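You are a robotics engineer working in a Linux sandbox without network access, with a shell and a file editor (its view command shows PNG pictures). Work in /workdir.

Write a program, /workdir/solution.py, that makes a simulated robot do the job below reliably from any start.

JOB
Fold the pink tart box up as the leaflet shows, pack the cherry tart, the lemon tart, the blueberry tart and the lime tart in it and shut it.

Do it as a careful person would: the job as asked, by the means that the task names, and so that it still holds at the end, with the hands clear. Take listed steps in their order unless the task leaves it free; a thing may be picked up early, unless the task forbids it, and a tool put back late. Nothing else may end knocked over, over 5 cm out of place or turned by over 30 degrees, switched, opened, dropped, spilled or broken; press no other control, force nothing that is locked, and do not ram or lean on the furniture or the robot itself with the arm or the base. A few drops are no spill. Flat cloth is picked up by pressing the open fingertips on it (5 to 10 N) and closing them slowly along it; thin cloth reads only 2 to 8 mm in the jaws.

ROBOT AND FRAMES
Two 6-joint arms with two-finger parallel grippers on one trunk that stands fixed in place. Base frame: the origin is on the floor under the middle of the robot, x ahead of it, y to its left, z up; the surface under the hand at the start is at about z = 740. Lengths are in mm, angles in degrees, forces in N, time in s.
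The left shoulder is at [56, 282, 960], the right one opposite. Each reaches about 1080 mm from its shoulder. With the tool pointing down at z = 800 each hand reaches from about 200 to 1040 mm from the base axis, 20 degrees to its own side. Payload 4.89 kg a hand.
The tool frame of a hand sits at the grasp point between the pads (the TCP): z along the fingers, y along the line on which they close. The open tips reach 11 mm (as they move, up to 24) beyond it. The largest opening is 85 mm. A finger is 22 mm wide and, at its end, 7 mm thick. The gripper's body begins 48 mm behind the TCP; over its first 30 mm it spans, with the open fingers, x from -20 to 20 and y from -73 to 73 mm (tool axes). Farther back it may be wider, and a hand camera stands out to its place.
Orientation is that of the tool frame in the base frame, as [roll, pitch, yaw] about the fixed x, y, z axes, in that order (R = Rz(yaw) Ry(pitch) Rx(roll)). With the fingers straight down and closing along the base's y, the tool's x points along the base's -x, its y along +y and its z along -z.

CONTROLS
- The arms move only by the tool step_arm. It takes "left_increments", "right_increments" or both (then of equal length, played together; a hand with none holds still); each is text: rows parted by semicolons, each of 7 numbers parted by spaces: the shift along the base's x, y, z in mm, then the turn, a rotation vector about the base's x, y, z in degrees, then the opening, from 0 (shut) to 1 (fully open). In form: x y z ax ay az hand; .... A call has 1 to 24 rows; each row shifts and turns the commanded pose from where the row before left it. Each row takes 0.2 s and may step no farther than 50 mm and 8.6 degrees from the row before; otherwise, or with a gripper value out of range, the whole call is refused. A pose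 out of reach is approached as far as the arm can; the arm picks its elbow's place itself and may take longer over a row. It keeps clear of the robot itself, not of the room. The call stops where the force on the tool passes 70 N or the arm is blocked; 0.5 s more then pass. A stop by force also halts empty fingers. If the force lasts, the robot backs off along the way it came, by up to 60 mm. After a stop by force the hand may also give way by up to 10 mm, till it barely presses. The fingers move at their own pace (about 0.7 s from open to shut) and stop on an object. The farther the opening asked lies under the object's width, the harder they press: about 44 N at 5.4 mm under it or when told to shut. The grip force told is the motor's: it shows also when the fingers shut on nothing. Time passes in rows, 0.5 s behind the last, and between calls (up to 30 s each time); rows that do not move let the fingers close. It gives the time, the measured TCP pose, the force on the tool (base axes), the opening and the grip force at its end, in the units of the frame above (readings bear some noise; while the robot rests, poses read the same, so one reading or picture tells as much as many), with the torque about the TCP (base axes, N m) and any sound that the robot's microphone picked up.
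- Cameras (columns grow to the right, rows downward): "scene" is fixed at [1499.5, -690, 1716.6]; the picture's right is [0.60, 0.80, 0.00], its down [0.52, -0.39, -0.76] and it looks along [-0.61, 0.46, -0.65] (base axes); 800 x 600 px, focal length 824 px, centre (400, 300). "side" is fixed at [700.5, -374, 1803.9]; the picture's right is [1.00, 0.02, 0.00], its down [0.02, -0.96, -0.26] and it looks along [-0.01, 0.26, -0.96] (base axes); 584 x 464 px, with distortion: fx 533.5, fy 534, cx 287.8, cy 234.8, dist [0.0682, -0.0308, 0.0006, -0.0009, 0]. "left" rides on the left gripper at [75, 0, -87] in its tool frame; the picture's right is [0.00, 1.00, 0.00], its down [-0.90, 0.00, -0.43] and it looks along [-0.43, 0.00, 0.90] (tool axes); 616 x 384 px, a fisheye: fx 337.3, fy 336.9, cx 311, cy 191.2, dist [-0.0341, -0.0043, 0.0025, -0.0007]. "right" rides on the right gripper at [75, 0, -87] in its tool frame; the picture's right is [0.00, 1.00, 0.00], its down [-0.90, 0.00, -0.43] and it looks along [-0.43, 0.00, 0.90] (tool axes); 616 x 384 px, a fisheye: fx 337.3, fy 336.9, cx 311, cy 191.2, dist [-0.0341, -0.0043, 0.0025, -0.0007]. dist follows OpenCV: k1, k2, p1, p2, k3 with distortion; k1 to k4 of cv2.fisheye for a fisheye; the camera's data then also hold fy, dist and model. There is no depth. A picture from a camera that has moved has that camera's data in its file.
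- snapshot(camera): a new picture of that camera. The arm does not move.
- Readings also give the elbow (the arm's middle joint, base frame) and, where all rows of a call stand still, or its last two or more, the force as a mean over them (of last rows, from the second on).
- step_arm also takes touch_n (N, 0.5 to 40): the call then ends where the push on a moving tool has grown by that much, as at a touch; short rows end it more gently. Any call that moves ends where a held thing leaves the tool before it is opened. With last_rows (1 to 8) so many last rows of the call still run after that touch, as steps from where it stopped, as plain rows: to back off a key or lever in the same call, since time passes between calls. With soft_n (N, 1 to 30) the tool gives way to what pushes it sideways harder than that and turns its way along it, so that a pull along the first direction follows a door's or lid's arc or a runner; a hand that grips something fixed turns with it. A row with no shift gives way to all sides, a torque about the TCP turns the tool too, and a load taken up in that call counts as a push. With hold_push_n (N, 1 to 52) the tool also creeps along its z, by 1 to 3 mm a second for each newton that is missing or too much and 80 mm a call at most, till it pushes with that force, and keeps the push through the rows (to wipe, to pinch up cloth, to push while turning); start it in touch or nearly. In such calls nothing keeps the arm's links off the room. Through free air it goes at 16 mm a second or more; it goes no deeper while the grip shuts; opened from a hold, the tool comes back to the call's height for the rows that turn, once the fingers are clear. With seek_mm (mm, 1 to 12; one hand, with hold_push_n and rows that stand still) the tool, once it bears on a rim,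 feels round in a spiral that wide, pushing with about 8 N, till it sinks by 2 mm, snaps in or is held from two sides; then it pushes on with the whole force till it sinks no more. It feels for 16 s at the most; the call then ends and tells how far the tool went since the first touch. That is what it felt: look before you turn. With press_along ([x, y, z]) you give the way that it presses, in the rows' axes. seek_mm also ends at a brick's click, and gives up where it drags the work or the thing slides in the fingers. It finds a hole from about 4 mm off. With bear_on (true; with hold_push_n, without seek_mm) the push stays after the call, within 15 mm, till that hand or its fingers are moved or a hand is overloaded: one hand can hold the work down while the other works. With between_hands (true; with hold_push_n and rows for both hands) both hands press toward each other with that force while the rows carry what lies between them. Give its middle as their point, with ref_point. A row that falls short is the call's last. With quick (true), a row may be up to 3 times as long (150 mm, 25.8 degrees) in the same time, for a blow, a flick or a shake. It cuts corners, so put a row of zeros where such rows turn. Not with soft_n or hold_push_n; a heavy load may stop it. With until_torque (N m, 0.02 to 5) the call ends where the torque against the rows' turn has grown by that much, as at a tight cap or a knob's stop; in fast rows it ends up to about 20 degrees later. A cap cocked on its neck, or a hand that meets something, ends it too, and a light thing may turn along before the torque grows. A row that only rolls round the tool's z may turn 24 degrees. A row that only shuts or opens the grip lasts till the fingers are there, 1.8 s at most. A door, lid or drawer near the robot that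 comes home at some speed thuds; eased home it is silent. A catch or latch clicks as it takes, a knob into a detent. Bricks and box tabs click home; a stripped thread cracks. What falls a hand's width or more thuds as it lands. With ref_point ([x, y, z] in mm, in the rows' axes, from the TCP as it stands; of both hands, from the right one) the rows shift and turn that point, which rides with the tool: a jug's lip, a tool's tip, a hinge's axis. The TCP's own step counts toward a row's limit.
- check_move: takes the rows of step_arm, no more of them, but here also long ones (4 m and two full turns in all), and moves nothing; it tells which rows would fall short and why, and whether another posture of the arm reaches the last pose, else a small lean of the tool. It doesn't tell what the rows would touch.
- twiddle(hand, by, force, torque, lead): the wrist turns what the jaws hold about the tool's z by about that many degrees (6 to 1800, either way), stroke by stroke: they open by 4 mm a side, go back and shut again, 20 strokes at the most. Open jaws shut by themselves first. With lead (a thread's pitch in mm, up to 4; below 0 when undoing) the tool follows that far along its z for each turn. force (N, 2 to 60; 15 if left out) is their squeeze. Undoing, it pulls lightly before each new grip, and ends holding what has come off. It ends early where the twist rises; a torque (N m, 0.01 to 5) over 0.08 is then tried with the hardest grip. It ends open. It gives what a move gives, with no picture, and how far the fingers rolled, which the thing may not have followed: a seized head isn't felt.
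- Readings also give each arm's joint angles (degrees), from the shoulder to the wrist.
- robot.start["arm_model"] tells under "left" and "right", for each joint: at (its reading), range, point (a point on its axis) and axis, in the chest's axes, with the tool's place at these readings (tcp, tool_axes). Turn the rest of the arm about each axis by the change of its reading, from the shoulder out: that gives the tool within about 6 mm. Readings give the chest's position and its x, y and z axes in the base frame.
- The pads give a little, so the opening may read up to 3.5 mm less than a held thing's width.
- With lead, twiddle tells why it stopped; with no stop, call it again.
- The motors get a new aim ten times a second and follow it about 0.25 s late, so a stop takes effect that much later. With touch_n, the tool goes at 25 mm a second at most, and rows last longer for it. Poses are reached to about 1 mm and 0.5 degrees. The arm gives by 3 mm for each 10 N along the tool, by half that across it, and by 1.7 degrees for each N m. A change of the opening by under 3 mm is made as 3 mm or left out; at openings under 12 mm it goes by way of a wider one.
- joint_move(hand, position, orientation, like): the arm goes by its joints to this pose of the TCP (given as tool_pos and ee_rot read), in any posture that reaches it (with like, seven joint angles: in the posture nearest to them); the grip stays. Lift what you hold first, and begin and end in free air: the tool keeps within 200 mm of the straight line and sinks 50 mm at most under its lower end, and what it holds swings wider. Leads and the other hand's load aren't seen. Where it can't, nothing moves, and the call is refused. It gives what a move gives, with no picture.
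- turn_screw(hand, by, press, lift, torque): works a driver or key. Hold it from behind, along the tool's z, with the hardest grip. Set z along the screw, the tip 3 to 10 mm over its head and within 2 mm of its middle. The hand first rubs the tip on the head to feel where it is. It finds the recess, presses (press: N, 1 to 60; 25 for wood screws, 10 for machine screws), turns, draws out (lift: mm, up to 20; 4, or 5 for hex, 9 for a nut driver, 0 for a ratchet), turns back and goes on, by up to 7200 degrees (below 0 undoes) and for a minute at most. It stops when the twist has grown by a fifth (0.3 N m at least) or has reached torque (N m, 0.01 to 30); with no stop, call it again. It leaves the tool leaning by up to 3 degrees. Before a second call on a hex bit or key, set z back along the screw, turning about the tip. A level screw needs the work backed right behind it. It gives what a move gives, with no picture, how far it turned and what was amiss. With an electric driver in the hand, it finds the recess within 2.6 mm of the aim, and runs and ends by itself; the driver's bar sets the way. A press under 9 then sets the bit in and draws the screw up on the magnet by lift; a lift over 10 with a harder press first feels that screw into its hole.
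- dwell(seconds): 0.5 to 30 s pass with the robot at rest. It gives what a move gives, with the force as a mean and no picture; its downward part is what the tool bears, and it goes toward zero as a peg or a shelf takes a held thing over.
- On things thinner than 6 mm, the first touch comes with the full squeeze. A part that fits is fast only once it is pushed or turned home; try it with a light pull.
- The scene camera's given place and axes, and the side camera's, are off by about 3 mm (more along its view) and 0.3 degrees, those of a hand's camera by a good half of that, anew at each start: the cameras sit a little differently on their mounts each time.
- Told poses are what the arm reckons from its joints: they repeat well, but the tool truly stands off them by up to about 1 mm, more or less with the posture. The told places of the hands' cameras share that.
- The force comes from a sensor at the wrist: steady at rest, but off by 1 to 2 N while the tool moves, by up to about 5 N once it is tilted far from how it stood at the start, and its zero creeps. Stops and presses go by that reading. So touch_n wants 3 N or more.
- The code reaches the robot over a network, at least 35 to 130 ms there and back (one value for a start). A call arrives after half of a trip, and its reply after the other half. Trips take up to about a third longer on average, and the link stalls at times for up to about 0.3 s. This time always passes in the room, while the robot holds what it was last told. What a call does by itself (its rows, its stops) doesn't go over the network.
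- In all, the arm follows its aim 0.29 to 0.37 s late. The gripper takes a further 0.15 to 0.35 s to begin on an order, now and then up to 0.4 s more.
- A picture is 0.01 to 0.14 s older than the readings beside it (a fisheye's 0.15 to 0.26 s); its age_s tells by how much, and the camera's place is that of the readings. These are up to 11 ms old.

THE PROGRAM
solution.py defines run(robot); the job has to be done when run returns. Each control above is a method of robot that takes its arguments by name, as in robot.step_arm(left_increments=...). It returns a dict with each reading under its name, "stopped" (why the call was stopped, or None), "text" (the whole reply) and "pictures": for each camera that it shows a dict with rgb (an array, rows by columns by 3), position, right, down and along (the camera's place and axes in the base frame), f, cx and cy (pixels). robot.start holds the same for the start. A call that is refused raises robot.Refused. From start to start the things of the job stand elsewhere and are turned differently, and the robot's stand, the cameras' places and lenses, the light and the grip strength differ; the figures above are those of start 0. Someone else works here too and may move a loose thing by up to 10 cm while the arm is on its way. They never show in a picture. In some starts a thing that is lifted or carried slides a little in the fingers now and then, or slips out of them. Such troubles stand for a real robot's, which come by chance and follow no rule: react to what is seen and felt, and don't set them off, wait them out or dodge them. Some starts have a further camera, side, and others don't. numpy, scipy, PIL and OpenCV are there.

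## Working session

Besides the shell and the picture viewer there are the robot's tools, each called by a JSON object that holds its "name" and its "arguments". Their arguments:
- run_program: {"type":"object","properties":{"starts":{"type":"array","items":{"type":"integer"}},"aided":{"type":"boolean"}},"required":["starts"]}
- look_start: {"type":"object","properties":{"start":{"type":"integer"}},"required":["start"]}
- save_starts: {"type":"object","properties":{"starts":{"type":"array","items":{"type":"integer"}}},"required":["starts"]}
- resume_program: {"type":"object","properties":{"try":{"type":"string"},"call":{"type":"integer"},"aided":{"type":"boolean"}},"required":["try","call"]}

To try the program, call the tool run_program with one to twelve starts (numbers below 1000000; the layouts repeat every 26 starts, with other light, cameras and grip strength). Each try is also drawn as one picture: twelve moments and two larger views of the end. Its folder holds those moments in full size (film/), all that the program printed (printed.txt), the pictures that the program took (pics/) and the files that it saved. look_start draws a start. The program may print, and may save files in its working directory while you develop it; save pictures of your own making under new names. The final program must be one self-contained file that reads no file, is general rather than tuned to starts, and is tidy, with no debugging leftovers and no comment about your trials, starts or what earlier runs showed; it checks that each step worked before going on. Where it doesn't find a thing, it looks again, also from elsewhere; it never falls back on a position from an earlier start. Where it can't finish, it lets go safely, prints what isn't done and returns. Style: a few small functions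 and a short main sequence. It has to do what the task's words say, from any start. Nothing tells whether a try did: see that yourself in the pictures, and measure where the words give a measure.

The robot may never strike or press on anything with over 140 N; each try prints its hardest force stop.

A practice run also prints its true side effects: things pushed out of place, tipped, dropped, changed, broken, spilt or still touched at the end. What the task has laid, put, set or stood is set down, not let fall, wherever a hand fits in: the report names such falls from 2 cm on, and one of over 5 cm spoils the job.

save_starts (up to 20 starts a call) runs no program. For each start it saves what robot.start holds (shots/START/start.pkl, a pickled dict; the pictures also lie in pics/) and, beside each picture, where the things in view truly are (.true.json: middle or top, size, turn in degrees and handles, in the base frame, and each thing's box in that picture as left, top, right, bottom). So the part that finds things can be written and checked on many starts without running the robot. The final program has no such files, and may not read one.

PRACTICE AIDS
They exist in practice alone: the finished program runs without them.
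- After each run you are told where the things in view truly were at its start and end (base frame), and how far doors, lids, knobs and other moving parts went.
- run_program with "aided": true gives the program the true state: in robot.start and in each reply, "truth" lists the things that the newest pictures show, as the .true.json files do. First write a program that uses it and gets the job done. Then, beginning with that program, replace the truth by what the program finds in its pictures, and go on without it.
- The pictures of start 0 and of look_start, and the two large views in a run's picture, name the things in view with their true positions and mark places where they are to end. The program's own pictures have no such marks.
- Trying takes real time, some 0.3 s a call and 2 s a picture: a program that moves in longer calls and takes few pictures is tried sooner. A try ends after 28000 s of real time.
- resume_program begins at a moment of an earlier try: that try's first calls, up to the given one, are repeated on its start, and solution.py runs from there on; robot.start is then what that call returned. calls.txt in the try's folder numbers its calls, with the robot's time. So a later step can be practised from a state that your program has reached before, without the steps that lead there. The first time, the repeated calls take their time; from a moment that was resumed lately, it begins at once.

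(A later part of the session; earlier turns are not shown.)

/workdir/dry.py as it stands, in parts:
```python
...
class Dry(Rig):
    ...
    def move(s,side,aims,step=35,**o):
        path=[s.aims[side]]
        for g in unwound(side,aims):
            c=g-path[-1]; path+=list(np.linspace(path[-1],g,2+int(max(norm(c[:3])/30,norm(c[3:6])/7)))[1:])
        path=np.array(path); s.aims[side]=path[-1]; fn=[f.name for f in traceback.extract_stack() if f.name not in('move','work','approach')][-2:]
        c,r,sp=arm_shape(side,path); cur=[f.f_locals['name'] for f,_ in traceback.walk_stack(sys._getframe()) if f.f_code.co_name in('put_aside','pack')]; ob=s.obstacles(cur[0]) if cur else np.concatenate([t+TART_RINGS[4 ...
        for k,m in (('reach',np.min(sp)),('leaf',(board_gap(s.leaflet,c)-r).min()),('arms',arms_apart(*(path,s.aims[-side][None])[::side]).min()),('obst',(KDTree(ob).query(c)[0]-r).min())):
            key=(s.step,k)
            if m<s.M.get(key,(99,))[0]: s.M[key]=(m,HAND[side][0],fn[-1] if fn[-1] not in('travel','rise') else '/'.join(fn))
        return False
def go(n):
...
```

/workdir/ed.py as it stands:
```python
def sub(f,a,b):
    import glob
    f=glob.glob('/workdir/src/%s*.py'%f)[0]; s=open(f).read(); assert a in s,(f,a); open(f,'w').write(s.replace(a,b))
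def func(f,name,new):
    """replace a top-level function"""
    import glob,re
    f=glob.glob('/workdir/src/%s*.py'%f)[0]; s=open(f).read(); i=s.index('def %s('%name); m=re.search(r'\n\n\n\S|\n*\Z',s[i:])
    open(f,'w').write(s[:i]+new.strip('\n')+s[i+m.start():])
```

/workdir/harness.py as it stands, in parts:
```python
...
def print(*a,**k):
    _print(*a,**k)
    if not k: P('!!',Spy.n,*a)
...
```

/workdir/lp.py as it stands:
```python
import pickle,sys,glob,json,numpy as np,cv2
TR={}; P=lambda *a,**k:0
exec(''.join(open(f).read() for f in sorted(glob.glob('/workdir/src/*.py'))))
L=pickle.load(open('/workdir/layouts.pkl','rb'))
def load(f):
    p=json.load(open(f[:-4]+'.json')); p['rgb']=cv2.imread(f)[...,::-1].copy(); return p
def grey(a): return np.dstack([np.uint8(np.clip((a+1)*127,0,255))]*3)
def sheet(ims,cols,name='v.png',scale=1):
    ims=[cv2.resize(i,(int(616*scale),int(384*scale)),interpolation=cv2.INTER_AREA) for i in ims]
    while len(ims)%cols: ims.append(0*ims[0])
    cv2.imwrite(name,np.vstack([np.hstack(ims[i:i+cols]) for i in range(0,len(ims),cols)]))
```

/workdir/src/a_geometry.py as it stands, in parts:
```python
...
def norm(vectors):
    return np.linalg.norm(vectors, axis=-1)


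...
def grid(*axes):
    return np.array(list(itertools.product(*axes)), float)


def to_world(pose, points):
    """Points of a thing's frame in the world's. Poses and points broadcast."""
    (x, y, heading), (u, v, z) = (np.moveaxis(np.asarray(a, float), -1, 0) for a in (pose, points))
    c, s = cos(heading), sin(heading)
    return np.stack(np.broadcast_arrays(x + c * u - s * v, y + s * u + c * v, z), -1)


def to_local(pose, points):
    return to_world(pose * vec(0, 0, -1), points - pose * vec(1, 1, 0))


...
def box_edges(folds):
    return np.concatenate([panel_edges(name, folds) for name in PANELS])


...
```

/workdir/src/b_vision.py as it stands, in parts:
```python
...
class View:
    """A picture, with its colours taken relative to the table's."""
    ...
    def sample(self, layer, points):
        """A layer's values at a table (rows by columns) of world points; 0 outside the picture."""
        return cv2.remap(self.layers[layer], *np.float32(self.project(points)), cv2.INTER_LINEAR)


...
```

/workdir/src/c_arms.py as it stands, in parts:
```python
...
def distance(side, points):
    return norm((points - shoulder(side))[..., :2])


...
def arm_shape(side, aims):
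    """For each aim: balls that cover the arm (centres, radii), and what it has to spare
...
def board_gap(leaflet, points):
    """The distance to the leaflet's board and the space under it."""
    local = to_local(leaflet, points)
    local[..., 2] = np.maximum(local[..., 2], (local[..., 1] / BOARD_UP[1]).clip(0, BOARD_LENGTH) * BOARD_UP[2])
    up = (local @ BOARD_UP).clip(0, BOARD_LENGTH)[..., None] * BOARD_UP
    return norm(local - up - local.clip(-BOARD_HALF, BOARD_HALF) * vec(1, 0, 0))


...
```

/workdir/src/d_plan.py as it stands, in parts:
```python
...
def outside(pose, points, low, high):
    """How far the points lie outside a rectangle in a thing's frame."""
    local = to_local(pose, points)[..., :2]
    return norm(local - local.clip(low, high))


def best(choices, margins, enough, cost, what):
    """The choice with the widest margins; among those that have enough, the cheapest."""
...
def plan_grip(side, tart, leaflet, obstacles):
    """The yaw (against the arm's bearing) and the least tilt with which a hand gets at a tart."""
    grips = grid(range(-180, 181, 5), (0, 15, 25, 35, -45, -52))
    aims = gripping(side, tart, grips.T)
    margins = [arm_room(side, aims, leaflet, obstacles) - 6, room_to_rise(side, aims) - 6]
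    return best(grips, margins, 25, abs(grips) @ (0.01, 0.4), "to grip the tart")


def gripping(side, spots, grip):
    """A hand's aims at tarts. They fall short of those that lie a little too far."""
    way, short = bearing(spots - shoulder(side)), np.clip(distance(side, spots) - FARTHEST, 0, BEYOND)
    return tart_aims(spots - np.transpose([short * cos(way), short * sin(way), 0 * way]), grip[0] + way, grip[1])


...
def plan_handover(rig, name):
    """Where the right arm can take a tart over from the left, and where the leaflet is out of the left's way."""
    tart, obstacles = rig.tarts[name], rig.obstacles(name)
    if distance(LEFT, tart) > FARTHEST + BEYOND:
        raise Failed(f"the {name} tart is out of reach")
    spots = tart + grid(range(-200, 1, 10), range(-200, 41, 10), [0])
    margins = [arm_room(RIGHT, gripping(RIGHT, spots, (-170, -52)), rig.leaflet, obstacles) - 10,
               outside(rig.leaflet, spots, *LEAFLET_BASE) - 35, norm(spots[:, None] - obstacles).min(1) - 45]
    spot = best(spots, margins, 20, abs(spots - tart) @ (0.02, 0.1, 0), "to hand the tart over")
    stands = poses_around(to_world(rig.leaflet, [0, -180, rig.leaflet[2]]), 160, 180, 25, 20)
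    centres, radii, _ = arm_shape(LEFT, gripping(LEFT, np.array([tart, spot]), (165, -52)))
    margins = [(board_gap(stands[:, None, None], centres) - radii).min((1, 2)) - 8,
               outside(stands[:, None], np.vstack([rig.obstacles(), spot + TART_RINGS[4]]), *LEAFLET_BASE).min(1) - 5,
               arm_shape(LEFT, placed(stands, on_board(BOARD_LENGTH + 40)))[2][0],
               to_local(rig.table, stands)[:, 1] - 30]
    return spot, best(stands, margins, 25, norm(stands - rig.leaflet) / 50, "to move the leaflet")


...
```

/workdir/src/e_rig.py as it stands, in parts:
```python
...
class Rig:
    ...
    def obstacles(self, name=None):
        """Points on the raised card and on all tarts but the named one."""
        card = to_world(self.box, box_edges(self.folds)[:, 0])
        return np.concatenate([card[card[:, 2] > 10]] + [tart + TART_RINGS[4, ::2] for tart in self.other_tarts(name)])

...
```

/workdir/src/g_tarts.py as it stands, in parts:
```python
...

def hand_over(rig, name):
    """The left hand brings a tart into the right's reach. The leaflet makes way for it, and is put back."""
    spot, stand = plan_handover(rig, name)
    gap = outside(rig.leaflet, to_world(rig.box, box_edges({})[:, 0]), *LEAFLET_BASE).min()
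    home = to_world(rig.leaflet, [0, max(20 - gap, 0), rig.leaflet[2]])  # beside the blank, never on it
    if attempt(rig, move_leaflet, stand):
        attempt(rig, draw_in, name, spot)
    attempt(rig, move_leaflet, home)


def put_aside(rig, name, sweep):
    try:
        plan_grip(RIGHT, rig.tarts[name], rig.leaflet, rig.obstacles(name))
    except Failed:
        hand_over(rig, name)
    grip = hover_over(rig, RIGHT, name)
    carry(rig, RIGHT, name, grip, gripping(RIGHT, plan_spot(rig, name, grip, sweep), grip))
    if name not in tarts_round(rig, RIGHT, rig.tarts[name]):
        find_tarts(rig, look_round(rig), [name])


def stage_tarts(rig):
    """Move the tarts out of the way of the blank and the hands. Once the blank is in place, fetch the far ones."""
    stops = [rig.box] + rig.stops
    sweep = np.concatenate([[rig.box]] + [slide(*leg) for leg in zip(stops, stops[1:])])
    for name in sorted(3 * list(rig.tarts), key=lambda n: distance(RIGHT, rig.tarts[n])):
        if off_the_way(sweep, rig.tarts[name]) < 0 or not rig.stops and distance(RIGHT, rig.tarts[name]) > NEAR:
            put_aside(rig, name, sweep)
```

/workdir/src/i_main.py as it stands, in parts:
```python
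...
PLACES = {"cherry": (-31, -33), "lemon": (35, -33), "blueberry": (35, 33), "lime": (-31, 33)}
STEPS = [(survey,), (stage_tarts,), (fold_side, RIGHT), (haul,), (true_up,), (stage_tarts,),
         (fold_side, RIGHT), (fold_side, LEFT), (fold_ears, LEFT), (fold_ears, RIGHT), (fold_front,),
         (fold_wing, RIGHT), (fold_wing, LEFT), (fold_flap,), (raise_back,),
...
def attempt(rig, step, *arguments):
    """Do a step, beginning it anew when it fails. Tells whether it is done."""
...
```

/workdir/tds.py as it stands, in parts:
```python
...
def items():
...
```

{"name": "resume_program", "arguments": {"try": "092_start286", "call": 125, "aided": true}}

```text
start 286: the program ran to its end; ended at 268 s after 4 calls; force stops 0; side effects: box leaflet is still touched; picture: runs/103_start286/film.png
truly, at the start (base frame, mm): pink tart box middle [637.0, 1.0, 741.0], turned -105.0 degrees; cherry tart middle [314.0, -185.0, 750.0], turned 106.0 degrees; pink tart box inside top [639.0, 0.0, 743.0], turned -105.0 degrees; lemon tart middle [431.0, -176.0, 750.0], turned -176.0 degrees; blueberry tart middle [1084.0, 146.0, 750.0], turned -41.0 degrees; lime tart middle [950.0, 133.0, 750.0], turned 46.0 degrees; box leaflet middle [665.0, 276.0, 873.0], turned -2.0 degrees; pink tart box left side middle [665.0, 104.0, 741.0], turned to -0.0 degrees (shut 90.0, open 0.0); pink tart box left front ear middle [556.0, 133.0, 741.0], turned to -0.0 degrees (shut 90.0, open 0.0); pink tart box left back ear middle [773.0, 75.0, 741.0], turned to 0.0 degrees (shut 90.0, open 0.0); pink tart box right side middle [609.0, -103.0, 741.0], turned to -0.0 degrees (shut 90.0, open 0.0); pink tart box right back ear middle [717.0, -131.0, 741.0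], turned to 0.0 degrees (shut 90.0, open 0.0); pink tart box front wall middle [529.0, 30.0, 741.0], turned to -0.0 degrees (shut 90.0, open 0.0); pink tart box wall top middle [501.0, 37.0, 741.0], turned to -0.0 degrees (shut 90.0, open 0.0); pink tart box inner wall middle [473.0, 45.0, 741.0], turned to -0.0 degrees (shut 90.0, open 0.0); pink tart box back wall middle [745.0, -28.0, 741.0], turned to -0.0 degrees (shut 90.0, open 0.0)
truly, at the end (base frame, mm): pink tart box middle [536.0, -89.0, 742.0], turned -98.0 degrees; cherry tart middle [389.0, 148.0, 750.0], turned 123.0 degrees; pink tart box inside top [537.0, -90.0, 743.0], turned -98.0 degrees; lemon tart middle [362.0, 232.0, 750.0], turned -145.0 degrees; blueberry tart middle [1084.0, 146.0, 750.0], turned -41.0 degrees; box leaflet middle [682.0, 4.0, 892.0], turned -6.0 degrees; pink tart box back wall middle [647.0, -105.0, 742.0], turned to -0.0 degrees (shut 90.0, open 0.0); pink tart box lid middle [753.0, -120.0, 742.0], turned to 0.0 degrees (shut 90.0, open 0.0); pink tart box right back ear middle [634.0, -196.0, 765.0], turned to -6.7 degrees (shut 90.0, open 0.0); pink tart box lid flap middle [854.0, -134.0, 742.0], turned to 0.0 degrees (shut 90.0, open 0.0); pink tart box left front ear middle [439.0, 32.0, 742.0], turned to 0.0 degrees (shut 90.0, open 0.0); pink tart box right side middle [523.0, -177.0, 766.0], turned to 74.4 degrees (shut 90.0, open 0.0); pink tart box right lid wing middle [743.0, -216.0, 742.0], turned to 0.0 degrees (shut 90.0, open 0.0); pink tart box front wall middle [424.0, -74.0, 742.0], turned to -0.0 degrees (shut 90.0, open 0.0); pink tart box wall top middle [396.0, -70.0, 742.0], turned to 0.0 degrees (shut 90.0, open 0.0); pink tart box right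 front ear middle [412.0, -165.0, 765.0], turned to -6.7 degrees (shut 90.0, open 0.0)
truly, parts that move: pink tart box left side turns from 90 (shut) to 0 (open) degrees: -0 at the start, -0 to -0 on the way, -0 at the end; pink tart box left front ear turns from 90 (shut) to 0 (open) degrees: -0 at the start, -0 to -0 on the way, 0 at the end; pink tart box left back ear turns from 90 (shut) to 0 (open) degrees: 0 at the start, 0 to 0 on the way, 0 at the end; pink tart box right side turns from 90 (shut) to 0 (open) degrees: -0 at the start, -0 to 144 on the way, 74.4 at the end; pink tart box right back ear turns from 90 (shut) to 0 (open) degrees: 0 at the start, -19.7 to 0 on the way, -6.7 at the end; pink tart box front wall turns from 90 (shut) to 0 (open) degrees: -0 at the start, -0 to -0 on the way, -0 at the end; pink tart box wall top turns from 90 (shut) to 0 (open) degrees: -0 at the start, -0 to -0 on the way, 0 at the end; pink tart box inner wall turns from 90 (shut) to 0 (open) degrees: -0 at the start, -0 to -0 on the way, 0 at the end
```

```bash
cd /workdir && ./L 30
```

```text
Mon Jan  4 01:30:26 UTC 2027
/workdir/runs/103_start286
side lime tart [598.0, 60.0, 750.0] 0 [740.0, 761.0]
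side box leaflet [682.0, 4.0, 892.0] 4 [745.0, 1038.0]
scene lime tart [598.0, 60.0, 750.0] 0 [740.0, 761.0]
scene box leaflet [682.0, 4.0, 892.0] 4 [745.0, 1038.0]
left lime tart [598.0, 60.0, 750.0] 0 [740.0, 761.0]
left box leaflet [682.0, 4.0, 892.0] 4 [745.0, 1038.0]
right box leaflet [682.0, 4.0, 892.0] 4 [745.0, 1038.0]
{'left_tool_pos': [694.6, 58.6, 1031.0], 'left_contact_force': [0.2, -1.4, 0.4], 'left_moment': [0.32, 0.0, -0.06], 'left_gripper_width': 3.1, 'stopped': None}
```

```bash
cd /workdir && export OMP_NUM_THREADS=1
python3 - <<'E'
from ed import *
sub('d','''    return spot, best(stands, margins, 25, norm(stands - rig.leaflet) / 50, "to move the leaflet")''',
'''    over_tarts = outside(np.linspace(rig.leaflet, stands, 8)[:, :, None], obstacles, *LEAFLET_BASE).min((0, 2)) < 10
    return spot, best(stands, margins, 25, norm(stands - rig.leaflet) / 50 + 22 * over_tarts, "to move the leaflet")''')
sub('d','''    margins = [(board_gap(stands[:, None, None], centres) - radii).min((1, 2)) - 8,
               outside(stands[:, None], np.vstack([rig.obstacles(), spot + TART_RINGS[4]]), *LEAFLET_BASE).min(1) - 5,''',
'''    obstacles = np.vstack([rig.obstacles(), spot + TART_RINGS[4]])
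    margins = [(board_gap(stands[:, None, None], centres) - radii).min((1, 2)) - 8,
               outside(stands[:, None], obstacles, *LEAFLET_BASE).min(1) - 5,''')
func('g','hand_over','''
def hand_over(rig, name):
    """The left hand brings a far tart into the right's reach. The leaflet makes way for it, and is put back."""
    with contextlib.suppress(Failed):
        if distance(RIGHT, rig.tarts[name]) > NEAR:
            plan_grip(RIGHT, rig.tarts[name], rig.leaflet, rig.obstacles(name))
        return
    spot, stand = plan_handover(rig, name)
    gap = outside(rig.leaflet, to_world(rig.box, box_edges({})[:, 0]), *LEAFLET_BASE).min()
    home = to_world(rig.leaflet, [0, max(20 - gap, 0), rig.leaflet[2]])  # beside the blank, never on it
    if attempt(rig, move_leaflet, stand):
        attempt(rig, draw_in, name, spot)
    attempt(rig, move_leaflet, home)
''')
sub('g','''    try:
        plan_grip(RIGHT, rig.tarts[name], rig.leaflet, rig.obstacles(name))
    except Failed:
        hand_over(rig, name)
''','''    hand_over(rig, name)
''')
sub('i','''STEPS = [(survey,), (stage_tarts,), (fold_side, RIGHT), (haul,), (true_up,), (stage_tarts,),
''','''STEPS = [(survey,), *[(hand_over, name) for name in PLACES],
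         (stage_tarts,), (fold_side, RIGHT), (haul,), (true_up,), (stage_tarts,),
''')
E
sed -i "s/in('put_aside','pack')/in('put_aside','pack','hand_over')/" dry.py
cat > t26.py <<'E'
import dry,sys,numpy as np
from dry import *
def ph(rig,name,real=dry.plan_handover):
    spot,stand=real(rig,name); ways=np.linspace(rig.leaflet,stand,20)
    c,r,_=arm_shape(LEFT, gripping(LEFT, np.array([rig.tarts[name], spot]), (165, -52)))
    print(CUR,name,rig.step,'stand rel',to_local(rig.leaflet,stand)[:2].round(),round(stand[2]-rig.leaflet[2]),'way gaps',[round(outside(ways,t,*LEAFLET_BASE).min()-27.5) for t in [*rig.tarts.values(),spot]],'spot',spot,round(distance(RIGHT,spot)),to_local(rig.box,spot).round(),'arm',round((board_gap(stand,c)-r).min()),'blank gap',round(outside(rig.leaflet, to_world(rig.box, box_edges({})[:, 0]), *LEAFLET_BASE).min()),flush=True)
    return spot,stand
dry.plan_handover=ph
def one(n):
    global CUR; CUR=n; r=go(n)
    if r[1]: print(n,r[1],flush=True)
if __name__=='__main__': Pool(2).map(one,eval(sys.argv[1]),1)
E
python3 t26.py 'range(26)'
```

```text
0 blueberry hand_overblu stand rel [-100. -200.] 25 way gaps [64, 70, 200, 74, 183] spot [1024.   46.    0.] 1071 [364. 140.   0.] arm 39 blank gap 21
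2 ['coax right 1102']
5 lime hand_overlim stand rel [  60. -340.] -10 way gaps [48, 88, 80, 149, 32] spot [965. 153.   0.] 1071 [252. -89.   0.] arm 41 blank gap 0
25 ['coax right 1092']
```

```bash
cd /workdir && export OMP_NUM_THREADS=1 && python3 - <<'E'
from ed import *
sub('d','grid(range(-200, 1, 10), range(-200, 41, 10), [0])','grid(range(-200, 1, 10), range(-200, 41, 10), [CARD])')
sub('g','''    with contextlib.suppress(Failed):
        if distance(RIGHT, rig.tarts[name]) > NEAR:
            plan_grip(RIGHT, rig.tarts[name], rig.leaflet, rig.obstacles(name))
        return
''','')
sub('g','''def put_aside(rig, name, sweep):
    hand_over(rig, name)
''','''def bring_in_reach(rig, name):
    try:
        plan_grip(RIGHT, rig.tarts[name], rig.leaflet, rig.obstacles(name))
    except Failed:
        hand_over(rig, name)


def put_aside(rig, name, sweep):
    bring_in_reach(rig, name)
''')
sub('g','''    for name in sorted(3 * list''','''    for name in [name for name, tart in rig.tarts.items() if distance(RIGHT, tart) > FAR]:
        bring_in_reach(rig, name)
    for name in sorted(3 * list''')
sub('i','''STEPS = [(survey,), *[(hand_over, name) for name in PLACES],
         (stage_tarts,), (fold_side, RIGHT), (haul,), (true_up,), (stage_tarts,),
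''','''STEPS = [(survey,), (stage_tarts,), (fold_side, RIGHT), (haul,), (true_up,), (stage_tarts,),
''')
E
time python3 t26.py 'range(26)'; python3 dry.py 5
```

```text
0 blueberry stage_tarts stand rel [-100. -200.] 25 way gaps [64, 70, 200, 74, 183] spot [1024.   46.    3.] 1071 [364. 140.   3.] arm 39 blank gap 21
2 ['coax right 1102']
5 lime stage_tarts stand rel [  60. -340.] -10 way gaps [48, 88, 80, 149, 32] spot [965. 153.   3.] 1071 [252. -89.   3.] arm 41 blank gap 0
25 ['coax right 1092']
2 coax right 1102
25 coax right 1092
real	2m43.076s
user	4m17.471s
sys	0m46.722s
```

```bash
cd /workdir && Q="'all'" ./R - 0
```

```text
(no output)
```

{"name": "run_program", "arguments": {"starts": [286,109,307,1092], "aided": true}}

```text
start 286: the program ran to its end; ended at 1373 s after 650 calls; force stops 0; side effects: none; picture: runs/104_start286/film.png
truly, at the start (base frame, mm): pink tart box middle [637.0, 1.0, 741.0], turned -105.0 degrees; cherry tart middle [314.0, -185.0, 750.0], turned 106.0 degrees; pink tart box inside top [639.0, 0.0, 743.0], turned -105.0 degrees; lemon tart middle [431.0, -176.0, 750.0], turned -176.0 degrees; blueberry tart middle [1084.0, 146.0, 750.0], turned -41.0 degrees; lime tart middle [950.0, 133.0, 750.0], turned 46.0 degrees; box leaflet middle [665.0, 276.0, 873.0], turned -2.0 degrees; pink tart box left side middle [665.0, 104.0, 741.0], turned to -0.0 degrees (shut 90.0, open 0.0); pink tart box left front ear middle [556.0, 133.0, 741.0], turned to -0.0 degrees (shut 90.0, open 0.0); pink tart box left back ear middle [773.0, 75.0, 741.0], turned to 0.0 degrees (shut 90.0, open 0.0); pink tart box right side middle [609.0, -103.0, 741.0], turned to -0.0 degrees (shut 90.0, open 0.0);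 pink tart box right back ear middle [717.0, -131.0, 741.0], turned to 0.0 degrees (shut 90.0, open 0.0); pink tart box front wall middle [529.0, 30.0, 741.0], turned to -0.0 degrees (shut 90.0, open 0.0); pink tart box wall top middle [501.0, 37.0, 741.0], turned to -0.0 degrees (shut 90.0, open 0.0); pink tart box inner wall middle [473.0, 45.0, 741.0], turned to -0.0 degrees (shut 90.0, open 0.0); pink tart box back wall middle [745.0, -28.0, 741.0], turned to -0.0 degrees (shut 90.0, open 0.0)
truly, at the end (base frame, mm): pink tart box middle [523.0, -87.0, 741.0], turned -99.0 degrees; cherry tart middle [489.0, -113.0, 753.0], turned 4.0 degrees; pink tart box inside top [525.0, -88.0, 743.0], turned -99.0 degrees; lemon tart middle [551.0, -126.0, 753.0], turned 94.0 degrees; blueberry tart middle [563.0, -61.0, 753.0], turned -39.0 degrees; lime tart middle [497.0, -49.0, 753.0], turned -125.0 degrees
truly, parts that move: pink tart box left side turns from 90 (shut) to 0 (open) degrees: -0 at the start, -0 to 143.5 on the way, 89.5 at the end; pink tart box left front ear turns from 90 (shut) to 0 (open) degrees: -0 at the start, -18.5 to 150.4 on the way, 89.6 at the end; pink tart box left back ear turns from 90 (shut) to 0 (open) degrees: 0 at the start, -18.5 to 172 on the way, 90.1 at the end; pink tart box right side turns from 90 (shut) to 0 (open) degrees: -0 at the start, -0 to 143.7 on the way, 89.5 at the end; pink tart box right back ear turns from 90 (shut) to 0 (open) degrees: 0 at the start, -18.9 to 172 on the way, 89.6 at the end; pink tart box front wall turns from 90 (shut) to 0 (open) degrees: -0 at the start, -0 to 92.6 on the way, 89.4 at the end; pink tart box wall top turns from 90 (shut) to 0 (open) degrees: -0 at the start, -0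 to 97.6 on the way, 90.2 at the end; pink tart box inner wall turns from 90 (shut) to 0 (open) degrees: -0 at the start, -0 to 108.9 on the way, 89 at the end
pack: there is no tart in the jaws

start 109: the program ran to its end; ended at 1342 s after 615 calls; force stops 0; side effects: none; picture: runs/104_start109/film.png
truly, at the start (base frame, mm): pink tart box middle [701.0, 146.0, 741.0], turned -68.0 degrees; cherry tart middle [384.0, 10.0, 750.0], turned 21.0 degrees; pink tart box inside top [702.0, 146.0, 743.0], turned -68.0 degrees; lemon tart middle [301.0, 205.0, 750.0], turned -130.0 degrees; blueberry tart middle [994.0, -18.0, 750.0], turned 160.0 degrees; lime tart middle [1085.0, 153.0, 750.0], turned 54.0 degrees; box leaflet middle [605.0, 405.0, 873.0], turned 2.0 degrees; pink tart box left front ear middle [556.0, 203.0, 741.0], turned to -0.0 degrees (shut 90.0, open 0.0); pink tart box left side middle [661.0, 245.0, 741.0], turned to -0.0 degrees (shut 90.0, open 0.0); pink tart box wall top middle [570.0, 93.0, 741.0], turned to -0.0 degrees (shut 90.0, open 0.0); pink tart box inner wall middle [543.0, 82.0, 741.0], turned to -0.0 degrees (shut 90.0, open 0.0); pink tart box right front ear middle [637.0, 4.0, 741.0], turned to -0.0 degrees (shut 90.0, open 0.0); pink tart box front wall middle [597.0, 104.0, 741.0], turned to -0.0 degrees (shut 90.0, open 0.0); pink tart box left back ear middle [764.0, 287.0, 741.0], turned to 0.0 degrees (shut 90.0, open 0.0); pink tart box right side middle [741.0, 46.0, 741.0], turned to -0.0 degrees (shut 90.0, open 0.0); pink tart box back wall middle [805.0, 188.0, 741.0], turned to -0.0 degrees (shut 90.0, open 0.0)
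truly, at the end (base frame, mm): pink tart box middle [518.0, 23.0, 741.0], turned -98.0 degrees; cherry tart middle [486.0, -3.0, 753.0], turned -85.0 degrees; pink tart box inside top [519.0, 23.0, 743.0], turned -98.0 degrees; lemon tart middle [550.0, -15.0, 753.0], turned 29.0 degrees; blueberry tart middle [310.0, 404.0, 750.0], turned -150.0 degrees; lime tart middle [389.0, 253.0, 750.0], turned 82.0 degrees; box leaflet middle [608.0, 421.0, 873.0], turned 4.0 degrees
truly, parts that move: pink tart box left front ear turns from 90 (shut) to 0 (open) degrees: -0 at the start, -20 to 149.2 on the way, 89.6 at the end; pink tart box left side turns from 90 (shut) to 0 (open) degrees: -0 at the start, -0 to 144.2 on the way, 89.1 at the end; pink tart box wall top turns from 90 (shut) to 0 (open) degrees: -0 at the start, -0 to 97.6 on the way, 89.5 at the end; pink tart box inner wall turns from 90 (shut) to 0 (open) degrees: -0 at the start, -0 to 108.7 on the way, 89.7 at the end; pink tart box right front ear turns from 90 (shut) to 0 (open) degrees: -0 at the start, -15.8 to 151.2 on the way, 89.6 at the end; pink tart box front wall turns from 90 (shut) to 0 (open) degrees: -0 at the start, -0 to 93 on the way, 89.4 at the end; pink tart box left back ear turns from 90 (shut) to 0 (open) degrees: 0 at the start, -19.9 to 172 on the way, 90.3 at the end; pink tart box right side turns from 90 (shut) to 0 (open) degrees: -0 at the start, -0 to 142.4 on the way, 89.1 at the end
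draw_in: there is no tart in the jaws
pack: the right arm is out of reach
pack: the right arm is out of reach
pack: the right arm is out of reach
pack: the right arm is out of reach
Not done: pack blueberry
Not done: pack lime
Not done: shut

start 307: the program ran to its end; ended at 1197 s after 537 calls; force stops 0; side effects: none; picture: runs/104_start307/film.png
truly, at the start (base frame, mm): pink tart box middle [614.0, -87.0, 741.0], turned -96.0 degrees; cherry tart middle [359.0, -105.0, 750.0], turned -140.0 degrees; pink tart box inside top [616.0, -87.0, 743.0], turned -96.0 degrees; lemon tart middle [407.0, 86.0, 750.0], turned 51.0 degrees; blueberry tart middle [878.0, 65.0, 750.0], turned -146.0 degrees; lime tart middle [1018.0, 72.0, 750.0], turned -70.0 degrees; box leaflet middle [691.0, 239.0, 873.0], turned -7.0 degrees; pink tart box right back ear middle [714.0, -205.0, 741.0], turned to 0.0 degrees (shut 90.0, open 0.0); pink tart box right side middle [603.0, -194.0, 741.0], turned to -0.0 degrees (shut 90.0, open 0.0); pink tart box right lid wing middle [826.0, -206.0, 741.0], turned to 0.0 degrees (shut 90.0, open 0.0); pink tart box back wall middle [726.0, -99.0, 741.0], turned to -0.0 degrees (shut 90.0, open 0.0); pink tart box lid middle [832.0, -110.0, 741.0], turned to 0.0 degrees (shut 90.0, open 0.0); pink tart box right front ear middle [491.0, -182.0, 741.0], turned to -0.0 degrees (shut 90.0, open 0.0); pink tart box front wall middle [503.0, -75.0, 741.0], turned to -0.0 degrees (shut 90.0, open 0.0); pink tart box lid flap middle [934.0, -120.0, 741.0], turned to 0.0 degrees (shut 90.0, open 0.0); pink tart box left back ear middle [736.0, 8.0, 741.0], turned to 0.0 degrees (shut 90.0, open 0.0)
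truly, at the end (base frame, mm): pink tart box middle [515.0, -102.0, 741.0], turned -103.0 degrees; cherry tart middle [480.0, -128.0, 753.0], turned -167.0 degrees; pink tart box inside top [517.0, -102.0, 743.0], turned -103.0 degrees; lemon tart middle [542.0, -147.0, 753.0], turned -63.0 degrees; blueberry tart middle [555.0, -79.0, 753.0], turned -146.0 degrees; lime tart middle [491.0, -67.0, 753.0], turned -168.0 degrees
truly, parts that move: pink tart box right back ear turns from 90 (shut) to 0 (open) degrees: 0 at the start, -19.4 to 172 on the way, 89.6 at the end; pink tart box right side turns from 90 (shut) to 0 (open) degrees: -0 at the start, -0 to 143.8 on the way, 89.5 at the end; pink tart box right lid wing turns from 90 (shut) to 0 (open) degrees: 0 at the start, 0 to 172 on the way, 90.5 at the end; pink tart box back wall turns from 90 (shut) to 0 (open) degrees: -0 at the start, -2.3 to 90.5 on the way, 89.8 at the end; pink tart box lid turns from 90 (shut) to 0 (open) degrees: 0 at the start, -0.8 to 92.5 on the way, 92.5 at the end; pink tart box right front ear turns from 90 (shut) to 0 (open) degrees: -0 at the start, -19.5 to 149.5 on the way, 89.6 at the end; pink tart box front wall turns from 90 (shut) to 0 (open) degrees: -0 at the start, -0 to 92.6 on the way, 89.5 at the end; pink tart box lid flap turns from 90 (shut) to 0 (open) degrees: 0 at the start, 0 to 108.9 on the way, 87.4 at the end

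start 1092: the program ran to its end; ended at 1322 s after 595 calls; force stops 0; side effects: tart lime broken; picture: runs/104_start1092/film.png
truly, at the start (base frame, mm): pink tart box middle [637.0, 1.0, 741.0], turned -105.0 degrees; cherry tart middle [314.0, -185.0, 750.0], turned 106.0 degrees; pink tart box inside top [639.0, 0.0, 743.0], turned -105.0 degrees; lemon tart middle [431.0, -176.0, 750.0], turned -176.0 degrees; blueberry tart middle [1084.0, 146.0, 750.0], turned -41.0 degrees; lime tart middle [950.0, 133.0, 750.0], turned 46.0 degrees; box leaflet middle [665.0, 276.0, 873.0], turned -2.0 degrees; pink tart box left front ear middle [556.0, 133.0, 741.0], turned to -0.0 degrees (shut 90.0, open 0.0); pink tart box right back ear middle [717.0, -131.0, 741.0], turned to 0.0 degrees (shut 90.0, open 0.0); pink tart box right side middle [609.0, -103.0, 741.0], turned to -0.0 degrees (shut 90.0, open 0.0); pink tart box left side middle [665.0, 104.0, 741.0], turned to -0.0 degrees (shut 90.0, open 0.0); pink tart box right lid wing middle [827.0, -150.0, 741.0], turned to 0.0 degrees (shut 90.0, open 0.0); pink tart box wall top middle [501.0, 37.0, 741.0], turned to -0.0 degrees (shut 90.0, open 0.0); pink tart box inner wall middle [473.0, 45.0, 741.0], turned to -0.0 degrees (shut 90.0, open 0.0); pink tart box front wall middle [529.0, 30.0, 741.0], turned to -0.0 degrees (shut 90.0, open 0.0); pink tart box right front ear middle [501.0, -74.0, 741.0], turned to -0.0 degrees (shut 90.0, open 0.0)
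truly, at the end (base frame, mm): pink tart box middle [510.0, -103.0, 741.0], turned -103.0 degrees; cherry tart middle [473.0, -128.0, 753.0], turned 90.0 degrees; pink tart box inside top [511.0, -104.0, 743.0], turned -103.0 degrees; lemon tart middle [538.0, -144.0, 753.0], turned 104.0 degrees; blueberry tart middle [552.0, -78.0, 753.0], turned -42.0 degrees; lime tart middle [488.0, -66.0, 750.0], turned -45.0 degrees
truly, parts that move: pink tart box left front ear turns from 90 (shut) to 0 (open) degrees: -0 at the start, -19.2 to 148.5 on the way, 89.6 at the end; pink tart box right back ear turns from 90 (shut) to 0 (open) degrees: 0 at the start, -19.7 to 172 on the way, 89.7 at the end; pink tart box right side turns from 90 (shut) to 0 (open) degrees: -0 at the start, -0 to 144 on the way, 89.5 at the end; pink tart box left side turns from 90 (shut) to 0 (open) degrees: -0 at the start, -0 to 143.9 on the way, 89.5 at the end; pink tart box right lid wing turns from 90 (shut) to 0 (open) degrees: 0 at the start, 0 to 172 on the way, 90.8 at the end; pink tart box wall top turns from 90 (shut) to 0 (open) degrees: -0 at the start, -0 to 97.5 on the way, 91.5 at the end; pink tart box inner wall turns from 90 (shut) to 0 (open) degrees: -0 at the start, -0 to 108.6 on the way, 87.7 at the end; pink tart box front wall turns from 90 (shut) to 0 (open) degrees: -0 at the start, -0 to 90.5 on the way, 89.4 at the end
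stage_tarts: there is no tart in the jaws
```

```bash
cd /workdir && ./L 40 '^hold\|^edge\|^confirm\|^hover\|^squeeze\|^carried\|^packed\|^== [2-46-9] \|^== 1[0-8]'
```

```text
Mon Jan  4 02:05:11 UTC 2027
/workdir/runs/104_start109
== 0 survey from 0 t=26 
leaflet (604.2 304.1 1.12) (605 405 873) 2
leaflet (645.7 -32.54 -10.44) (673 67 876) -11
47 carry l[972.2 152.0 27.3] w50/0.1 F[3 1 1] stopped in row 20 (left hand): the held thing left the tool; the commanded pose is now the measured one
!! 61 draw_in: there is no tart in the jaws
leaflet (645.6 -32.66 -10.38) (673 67 876) -11
leaflet (608.3 318.6 4.62) (608 421 873) 4
== 1 stage_tarts from 16 t=393 
!! pry slipped right side 7.5
405 push_foot r[-68.3 0.2 9.0] w0/33.8 F[3 -2 0] H[-12 1 50|64.1 -3.9 5.7] | 1 0 -0  fw=90 iw=99 lbe=76 lfe=90 ls=89 rbe=79 rfe=90 rs=89 wt=80 heard: click, click click, click
532 carry r[313.6 147.0 19.3] w49/1.9 F[1 0 -2] stopped in row 13 (right hand): the held thing left the tool; the commanded pose is now the measured one
579 travel r[312.9 402.4 43.9] w72/0.0 F[1 -1 -1] right hand out of reach, approached as far as the arm can: row 6 (row 6: the arm would meet the other arm; short by 13.0 mm and 0.0 degrees)
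!! 579 pack: the right arm is out of reach
590 travel r[312.3 403.0 44.2] w72/0.0 F[2 -0 -1] right hand out of reach, approached as far as the arm can: row 6 (row 6: the arm would meet the other arm; short by 14.0 mm and 0.0 degrees)
!! 590 pack: the right arm is out of reach
601 travel r[312.8 402.7 42.1] w72/0.2 F[1 -0 0] right hand out of reach, approached as far as the arm can: row 6 (row 6: the arm would meet the other arm; short by 12.0 mm and 0.0 degrees)
!! 601 pack: the right arm is out of reach
612 travel r[312.4 403.7 50.9] w72/0.2 F[2 -1 -2] right hand out of reach, approached as far as the arm can: row 5 (row 5: the arm would meet the other arm; short by 6.0 mm and 0.0 degrees)
!! 612 pack: the right arm is out of reach
!! 615 Not done: pack blueberry
!! 615 Not done: pack lime
!! 615 Not done: shut
calls 615
/workdir/runs/104_start1092
== 0 survey from 0 t=26 
leaflet (646.3 178.8 -1.91) (665 276 873) -2
leaflet (535.8 -7.32 19.72) (522 85 876) 19
leaflet (535.6 -7.32 19.72) (522 85 876) 19
leaflet (664.8 185.8 -0.97) (682 283 873) -1
== 1 stage_tarts from 16 t=313 
212 carry r[488.9 120.1 15.4] w50/0.6 F[-2 -0 3] stopped in row 10 (right hand): the held thing left the tool; the commanded pose is now the measured one
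!! 226 stage_tarts: there is no tart in the jaws
== 5 stage_tarts from 195 t=477 
349 push_foot r[-70.7 1.0 9.3] w0/17.7 F[27 -2 -6] H[-15 1 51|62.9 -4.1 5.7] | -1 -1 -1  fw=90 iw=99 lbe=76 lfe=90 ls=90 rbe=80 rfe=90 rs=89 wt=81 heard: click, click click, click
shut (-1 -1 -0.93 -1) (0.19 1.17)
== 19 shut from 569 t=1316  bw=90 l=92 lf=88
== 20 park 1 from 594 t=1321 
calls 595
/workdir/runs/104_start286
== 0 survey from 0 t=24 
leaflet (666.7 184.7 -4.09) (665 276 873) -2
leaflet (579.9 -35.64 -4.09) (585 57 876) -5
47 carry l[1020.3 45.6 11.1] w50/1.4 F[-2 0 2] the left upper arm leant on something, up to 17 N
leaflet (582.3 -32.89 -4.41) (585 57 876) -5
leaflet (663.2 189.7 -0.47) (660 279 873) 0
111 carry r[361.9 243.2 2.7] w50/2.0 F[0 -1 3] stopped in row 24 (right hand): the held thing left the tool; the commanded pose is now the measured one
== 1 stage_tarts from 16 t=311 
== 5 stage_tarts from 202 t=493 
362 push_foot r[-68.0 -0.2 8.8] w0/16.9 F[1 0 -0] H[-10 0 51|65.1 -4.5 5.5] | 2 -1 0  fw=90 iw=99 lbe=79 lfe=90 ls=89 rbe=76 rfe=90 rs=89 wt=80 heard: click, click click, click
577 carry r[499.1 26.4 67.5] w49/0.0 F[1 0 0] stopped in row 24 (right hand): the held thing left the tool; the commanded pose is now the measured one
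!! 591 pack: there is no tart in the jaws
shut (-1 -1 -0.82 -1) (0.5 2.04)
== 19 shut from 624 t=1368  bw=90 l=92 lf=88
== 20 park 1 from 649 t=1373 
calls 650
/workdir/runs/104_start307
== 0 survey from 0 t=26 
== 1 stage_tarts from 16 t=116 
== 5 stage_tarts from 104 t=344 
294 lock_front r[-84.9 2.3 53.2] w0/20.9 F[-3 -5 33] H[-17 2 49|62.0 -4.2 5.6] | -2 1 -0  fw=90 iw=91 lbe=74 lfe=90 ls=89 rbe=78 rfe=90 rs=89 wt=88 heard: click, click click, click
shut (-1 -1 -0.98 -1) (0.59 3.78)
== 19 shut from 511 t=1191  bw=90 l=92 lf=87
== 20 park 1 from 536 t=1196 
calls 537
```

```bash
cd /workdir
grep -n -B8 -A16 "^212 carry" runs/104_start1092/log.txt | cut -c1-200; echo; grep "^hover\|^carried" runs/104_start109/log.txt | cut -c1-130 | head -48 | grep -v " 26 "; echo; grep -B6 -A3 "^47 carry" runs/104_start286/log.txt | cut -c1-200;  awk 'NR>198 && NR<245 {printf "%s:%s%.1f ", $1, ($4=="step_arm"?"":substr($4,1,2)), $2-p} {p=$2}' runs/104_start1092/calls.txt
```

```text
28-edge 1.9 floor 0.2 over -115
29-confirm right side 0.00 0.07 err ((3.8 -1.1) -0.4)
30-== 2 fold_side -1 from 151 t=371 H43-44 rbe=-7 rfe=-7 rs=75
31-== 3 haul from 175 t=397 
32-== 4 true_up from 187 t=416 
33-hover lime (-160 -45) 100 lim:(-2.5 -3.6) (-3 -12 0)
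34-hover lime (0 35) 26 lim:(0.5 0.4) (3 4 0)
35-squeeze 4 49.9 1.7
36:212 carry r[488.9 120.1 15.4] w50/0.6 F[-2 -0 3] stopped in row 10 (right hand): the held thing left the tool; the commanded pose is now the measured one
37-carried 33 35 (488.9 120.1 15.42) 49.6 0.6
38-!! 226 stage_tarts: there is no tart in the jaws
39-== 5 stage_tarts from 195 t=477 
40-hold seen (0 0) -0.2
41-edge 1.1 floor -0.1 over -264
42-confirm left side 0.00 0.45 err ((2 0.2) 0)
43-== 7 fold_side 1 from 228 t=533 H45-47 lbe=-6 lfe=-6 ls=74
44-hold seen (-0.2 -0.8) 0.1
45-confirm left front ear 0.00 0.22 err ((2.1 0.6) -0.1)
46-confirm left back ear 0.00 0.04 err ((2.1 0.6) -0.1)
47-== 8 fold_ears 1 from 252 t=591 H44-45 lbe=77 lfe=76
48-hold seen (1.1 -1.7) 0.4
49-confirm right front ear 0.00 0.28 err ((0.4 0.8) 0)
50-confirm right back ear 0.00 0.03 err ((0.4 0.8) 0)
51-== 9 fold_ears -1 from 277 t=656 H46-47 rbe=80 rfe=77
52-hold seen (-0.1 -0.9) -0.1

hover lime (155 -45) 100 lim:(-0.8 2.1) (9 4 0)
carried 21 35 (972.2 152 27.26) 49.6 0.1
hover lime (0 15) 100 lim:(0.2 -3) (4 -3 0)
carried 35 35 (964.5 151.6 7.2) 50 0.9
hover cherry (0 0) 100 che:(-2.4 0.8) (1 -2 0)
carried 35 35 (327.4 292.7 2) 49.6 1.5
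hover lemon (0 0) 100 che:(-3 -4.5) lem:(-3 -2.5) (-3 -3 0)
carried 35 35 (467.4 253.4 2.7) 49.6 2.3
hover lime (-170 -52) 100 lim:(1.6 -0.4) (-4 1 0)
carried 35 35 (927.5 115.6 11.39) 49.1 2.8
hover lime (0 35) 100 blu:(-3.5 3.6) lim:(-0.5 1.6) (-1 1 0)
carried 35 35 (397 202.8 11.12) 48.9 2.3
hover lime (0 0) 100 che:(-1 -7.2) lem:(-7 -4.2) lim:(-2 -1.2) (2 1 0)
carried 35 35 (388.3 214.3 4.7) 49.6 2.3
hover lime (-65 0) 100 che:(-0.7 -2.7) lem:(-4.7 0.3) lim:(-2.7 1.3) (-1 3 0)
carried 35 35 (386.6 253.9 2.8) 49.1 2.3
hover blueberry (0 25) 100 blu:(-3.5 0.6) (5 -6 0)
carried 35 35 (308.8 401.5 6.11) 50 1.3
hover cherry (90 0) 100 blu:(-0.4 -0.1) che:(1.6 1.9) lim:(-3.4 4.9) (3 2 0)
carried 13 35 (313.6 147 19.3) 49.1 1.9
carried 35 35 (484.6 -3.19 6.2) 48.9 2.4
hover lemon (75 0) 100 lem:(2.6 0.9) lim:(6.6 2.9) (6 0 0)
carried 35 35 (549.2 -13.62 5.2) 50 1.3
hover blueberry (0 15) 100 blu:(2.6 -1.1) (3 -1 0)
hover blueberry (-5 15) 100 blu:(2.6 -1.1) (0 0 0)
hover blueberry (-5 15) 100 blu:(2.6 -1.1) (0 0 0)
hover blueberry (-5 15) 100 blu:(2.6 -0.1) (0 1 0)

== 0 survey from 0 t=24 
leaflet (666.7 184.7 -4.09) (665 276 873) -2
leaflet (579.9 -35.64 -4.09) (585 57 876) -5
hover blueberry (160 -45) 100 blu:(2.1 1.8) (6 3 0)
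hover blueberry (170 -45) 26 blu:(-0.9 1.8) (-3 0 0)
squeeze 4 50.5 1.6
47 carry l[1020.3 45.6 11.1] w50/1.4 F[-2 0 2] the left upper arm leant on something, up to 17 N
carried 35 35 (1020 45.58 11.13) 50.5 1.4
leaflet (582.3 -32.89 -4.41) (585 57 876) -5
leaflet (663.2 189.7 -0.47) (660 279 873) 0
199:sn0.1 200:5.9 201:1.5 202:dw1.1 203:sn0.1 204:1.9 205:1.8 206:1.7 207:1.5 208:1.5 209:1.3 210:1.3 211:5.5 212:3.2 213:1.4 214:1.3 215:1.3 216:1.3 217:1.3 218:1.4 219:1.3 220:1.3 221:1.3 222:1.3 223:1.3 224:1.5 225:1.3 226:1.3 227:1.9 228:1.3 229:3.5 230:dw1.2 231:sn0.1 232:3.7 233:2.5 234:6.3 235:dw1.2 236:sn0.1 237:1.8 238:1.9 239:2.2 240:2.1 241:4.3 242:2.7 243:3.1 244:2.4 
```

```bash
cd /workdir && python3 -c "
from lp import *
PI=pickle.load(open('runs/104_start1092/pics.pkl','rb')); ims=[]
for n,cam,fn,p,tr in PI:
    t=tr.get('lime tart')
    if t and (fn=='tarts_round' ) and n<260: print(n,cam,t['centre'],t['tilt'],t['size'],t['foot_top_z'],[k for k in t if k not in('name','centre','size','yaw','tilt','foot_top_z','box')])
    if 195<n<250: ims.append(p['rgb'][...,::-1].copy())
sheet(ims[:6],3,scale=.8)"
```

```text
35 left [950.0, 133.0, 750.0] 0 [55.0, 55.0, 21.0] [740.0, 761.0] []
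38 left [950.0, 133.0, 750.0] 0 [55.0, 55.0, 21.0] [740.0, 761.0] []
68 right [950.0, 133.0, 750.0] 0 [55.0, 55.0, 21.0] [740.0, 761.0] []
71 right [950.0, 133.0, 750.0] 0 [55.0, 55.0, 21.0] [740.0, 761.0] []
86 right [950.0, 133.0, 750.0] 0 [55.0, 55.0, 21.0] [740.0, 761.0] []
90 right [950.0, 133.0, 750.0] 0 [55.0, 55.0, 21.0] [740.0, 761.0] []
93 right [950.0, 133.0, 750.0] 0 [55.0, 55.0, 21.0] [740.0, 761.0] []
106 right [950.0, 133.0, 750.0] 0 [55.0, 55.0, 21.0] [740.0, 761.0] []
111 right [950.0, 133.0, 750.0] 0 [55.0, 55.0, 21.0] [740.0, 761.0] []
114 right [950.0, 133.0, 750.0] 0 [55.0, 55.0, 21.0] [740.0, 761.0] []
129 right [950.0, 133.0, 750.0] 0 [55.0, 55.0, 21.0] [740.0, 761.0] []
134 right [950.0, 133.0, 750.0] 0 [55.0, 55.0, 21.0] [740.0, 761.0] []
137 right [950.0, 133.0, 750.0] 0 [55.0, 55.0, 21.0] [740.0, 761.0] []
151 right [950.0, 133.0, 750.0] 0 [55.0, 55.0, 21.0] [740.0, 761.0] []
199 right [950.0, 133.0, 750.0] 0 [55.0, 55.0, 21.0] [740.0, 761.0] []
203 right [950.0, 133.0, 750.0] 0 [55.0, 55.0, 21.0] [740.0, 761.0] []
```

View /workdir/v.png

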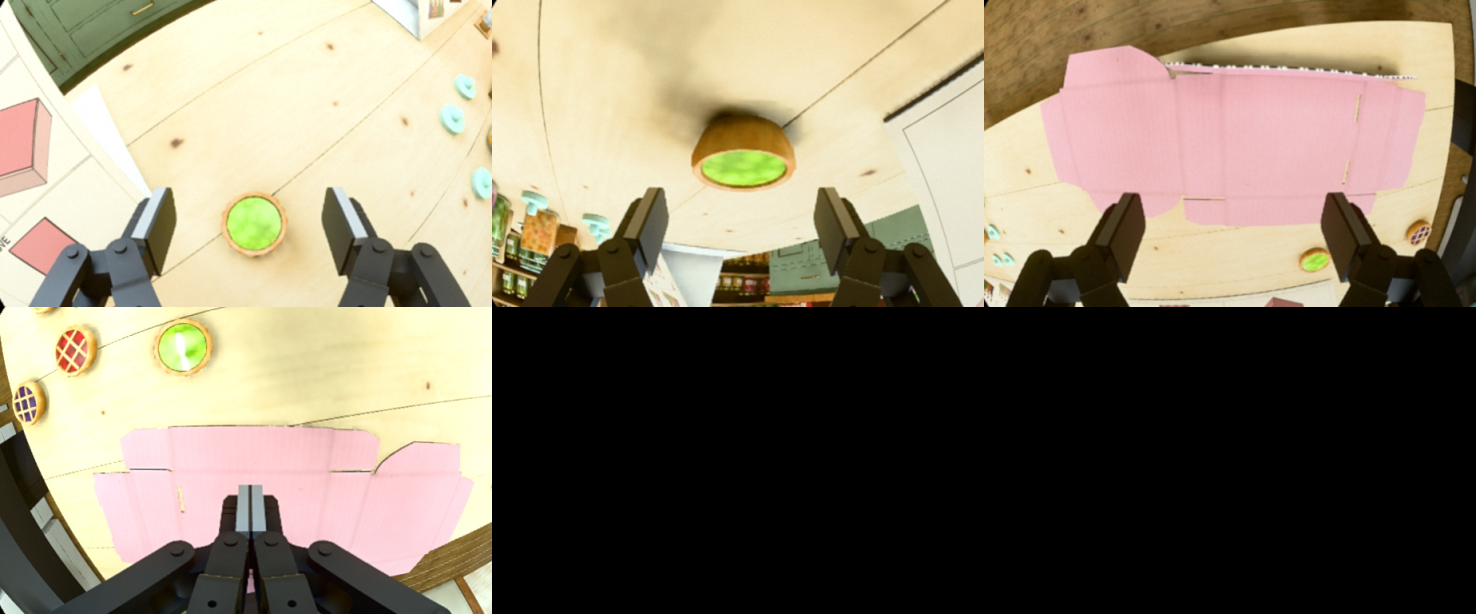

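```bash
cd /workdir && python3 -c "
from lp import *
PI=pickle.load(open('runs/104_start1092/pics.pkl','rb')); ims=[]; last=None
for n,cam,fn,p,tr in PI:
    t=tr.get('lime tart')
    if t and n>200:
        s=(t['centre'],t['tilt'],t['size'],t['foot_top_z'])
        if s!=last: print(n,cam,fn,*s)
        last=s
    if n>535 and cam=='right' or n in(231,236):
        v=View(p); v.layers['raw']=p['rgb'][...,::-1].copy(); im=v.sample('raw',(vec(*t['centre'][:2],0)+grid(np.arange(-50,50,.5),np.arange(-50,50,.5),[15])).reshape(200,200,3)); cv2.putText(im,str(n),(2,14),0,.5,(255,0,0)); ims.append(im)
cv2.imwrite('v.png',np.hstack(ims[:8]))"; tail -22 runs/104_start1092/log.txt | cut -c1-150
```

```text
203 right tarts_round [950.0, 133.0, 750.0] 0 [55.0, 55.0, 21.0] [740.0, 761.0]
231 right overview [506.0, 115.0, 747.0] 2 [55.0, 55.0, 21.0] [735.0, 758.0]
569 right overview [491.0, -67.0, 750.0] 2 [55.0, 55.0, 21.0] [738.0, 761.0]
594 right overview [488.0, -66.0, 750.0] 2 [55.0, 55.0, 21.0] [738.0, 761.0]
carried 35 35 (541 -144.3 5.7) 49.9 1.7
packed 1.47
== 16 pack lemon from 484 t=1157 
packed -0.58
hover blueberry (0 0) 100 blu:(0 -1) (-2 1 0)
hover blueberry (0 0) 26 blu:(1 0) (1 1 0)
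squeeze 5 49.9 0.9
carried 35 35 (555.5 -78.77 5) 49.9 0.7
packed 1.52
== 17 pack blueberry from 514 t=1207 
packed -0.43
hover lime (0 0) 100 lim:(-2 -2) (9 -6 0)
hover lime (0 0) 26 lim:(-2 -2) (0 0 0)
squeeze 4 50.6 1.6
carried 35 35 (489.8 -64.28 4.3) 50.6 1.5
packed 1.6
== 18 pack lime from 542 t=1256 
hold seen (-0.2 2.6) 0
shut (-1 -1 -0.93 -1) (0.19 1.17)
== 19 shut from 569 t=1316  bw=90 l=92 lf=88
== 20 park 1 from 594 t=1321 
calls 595
```

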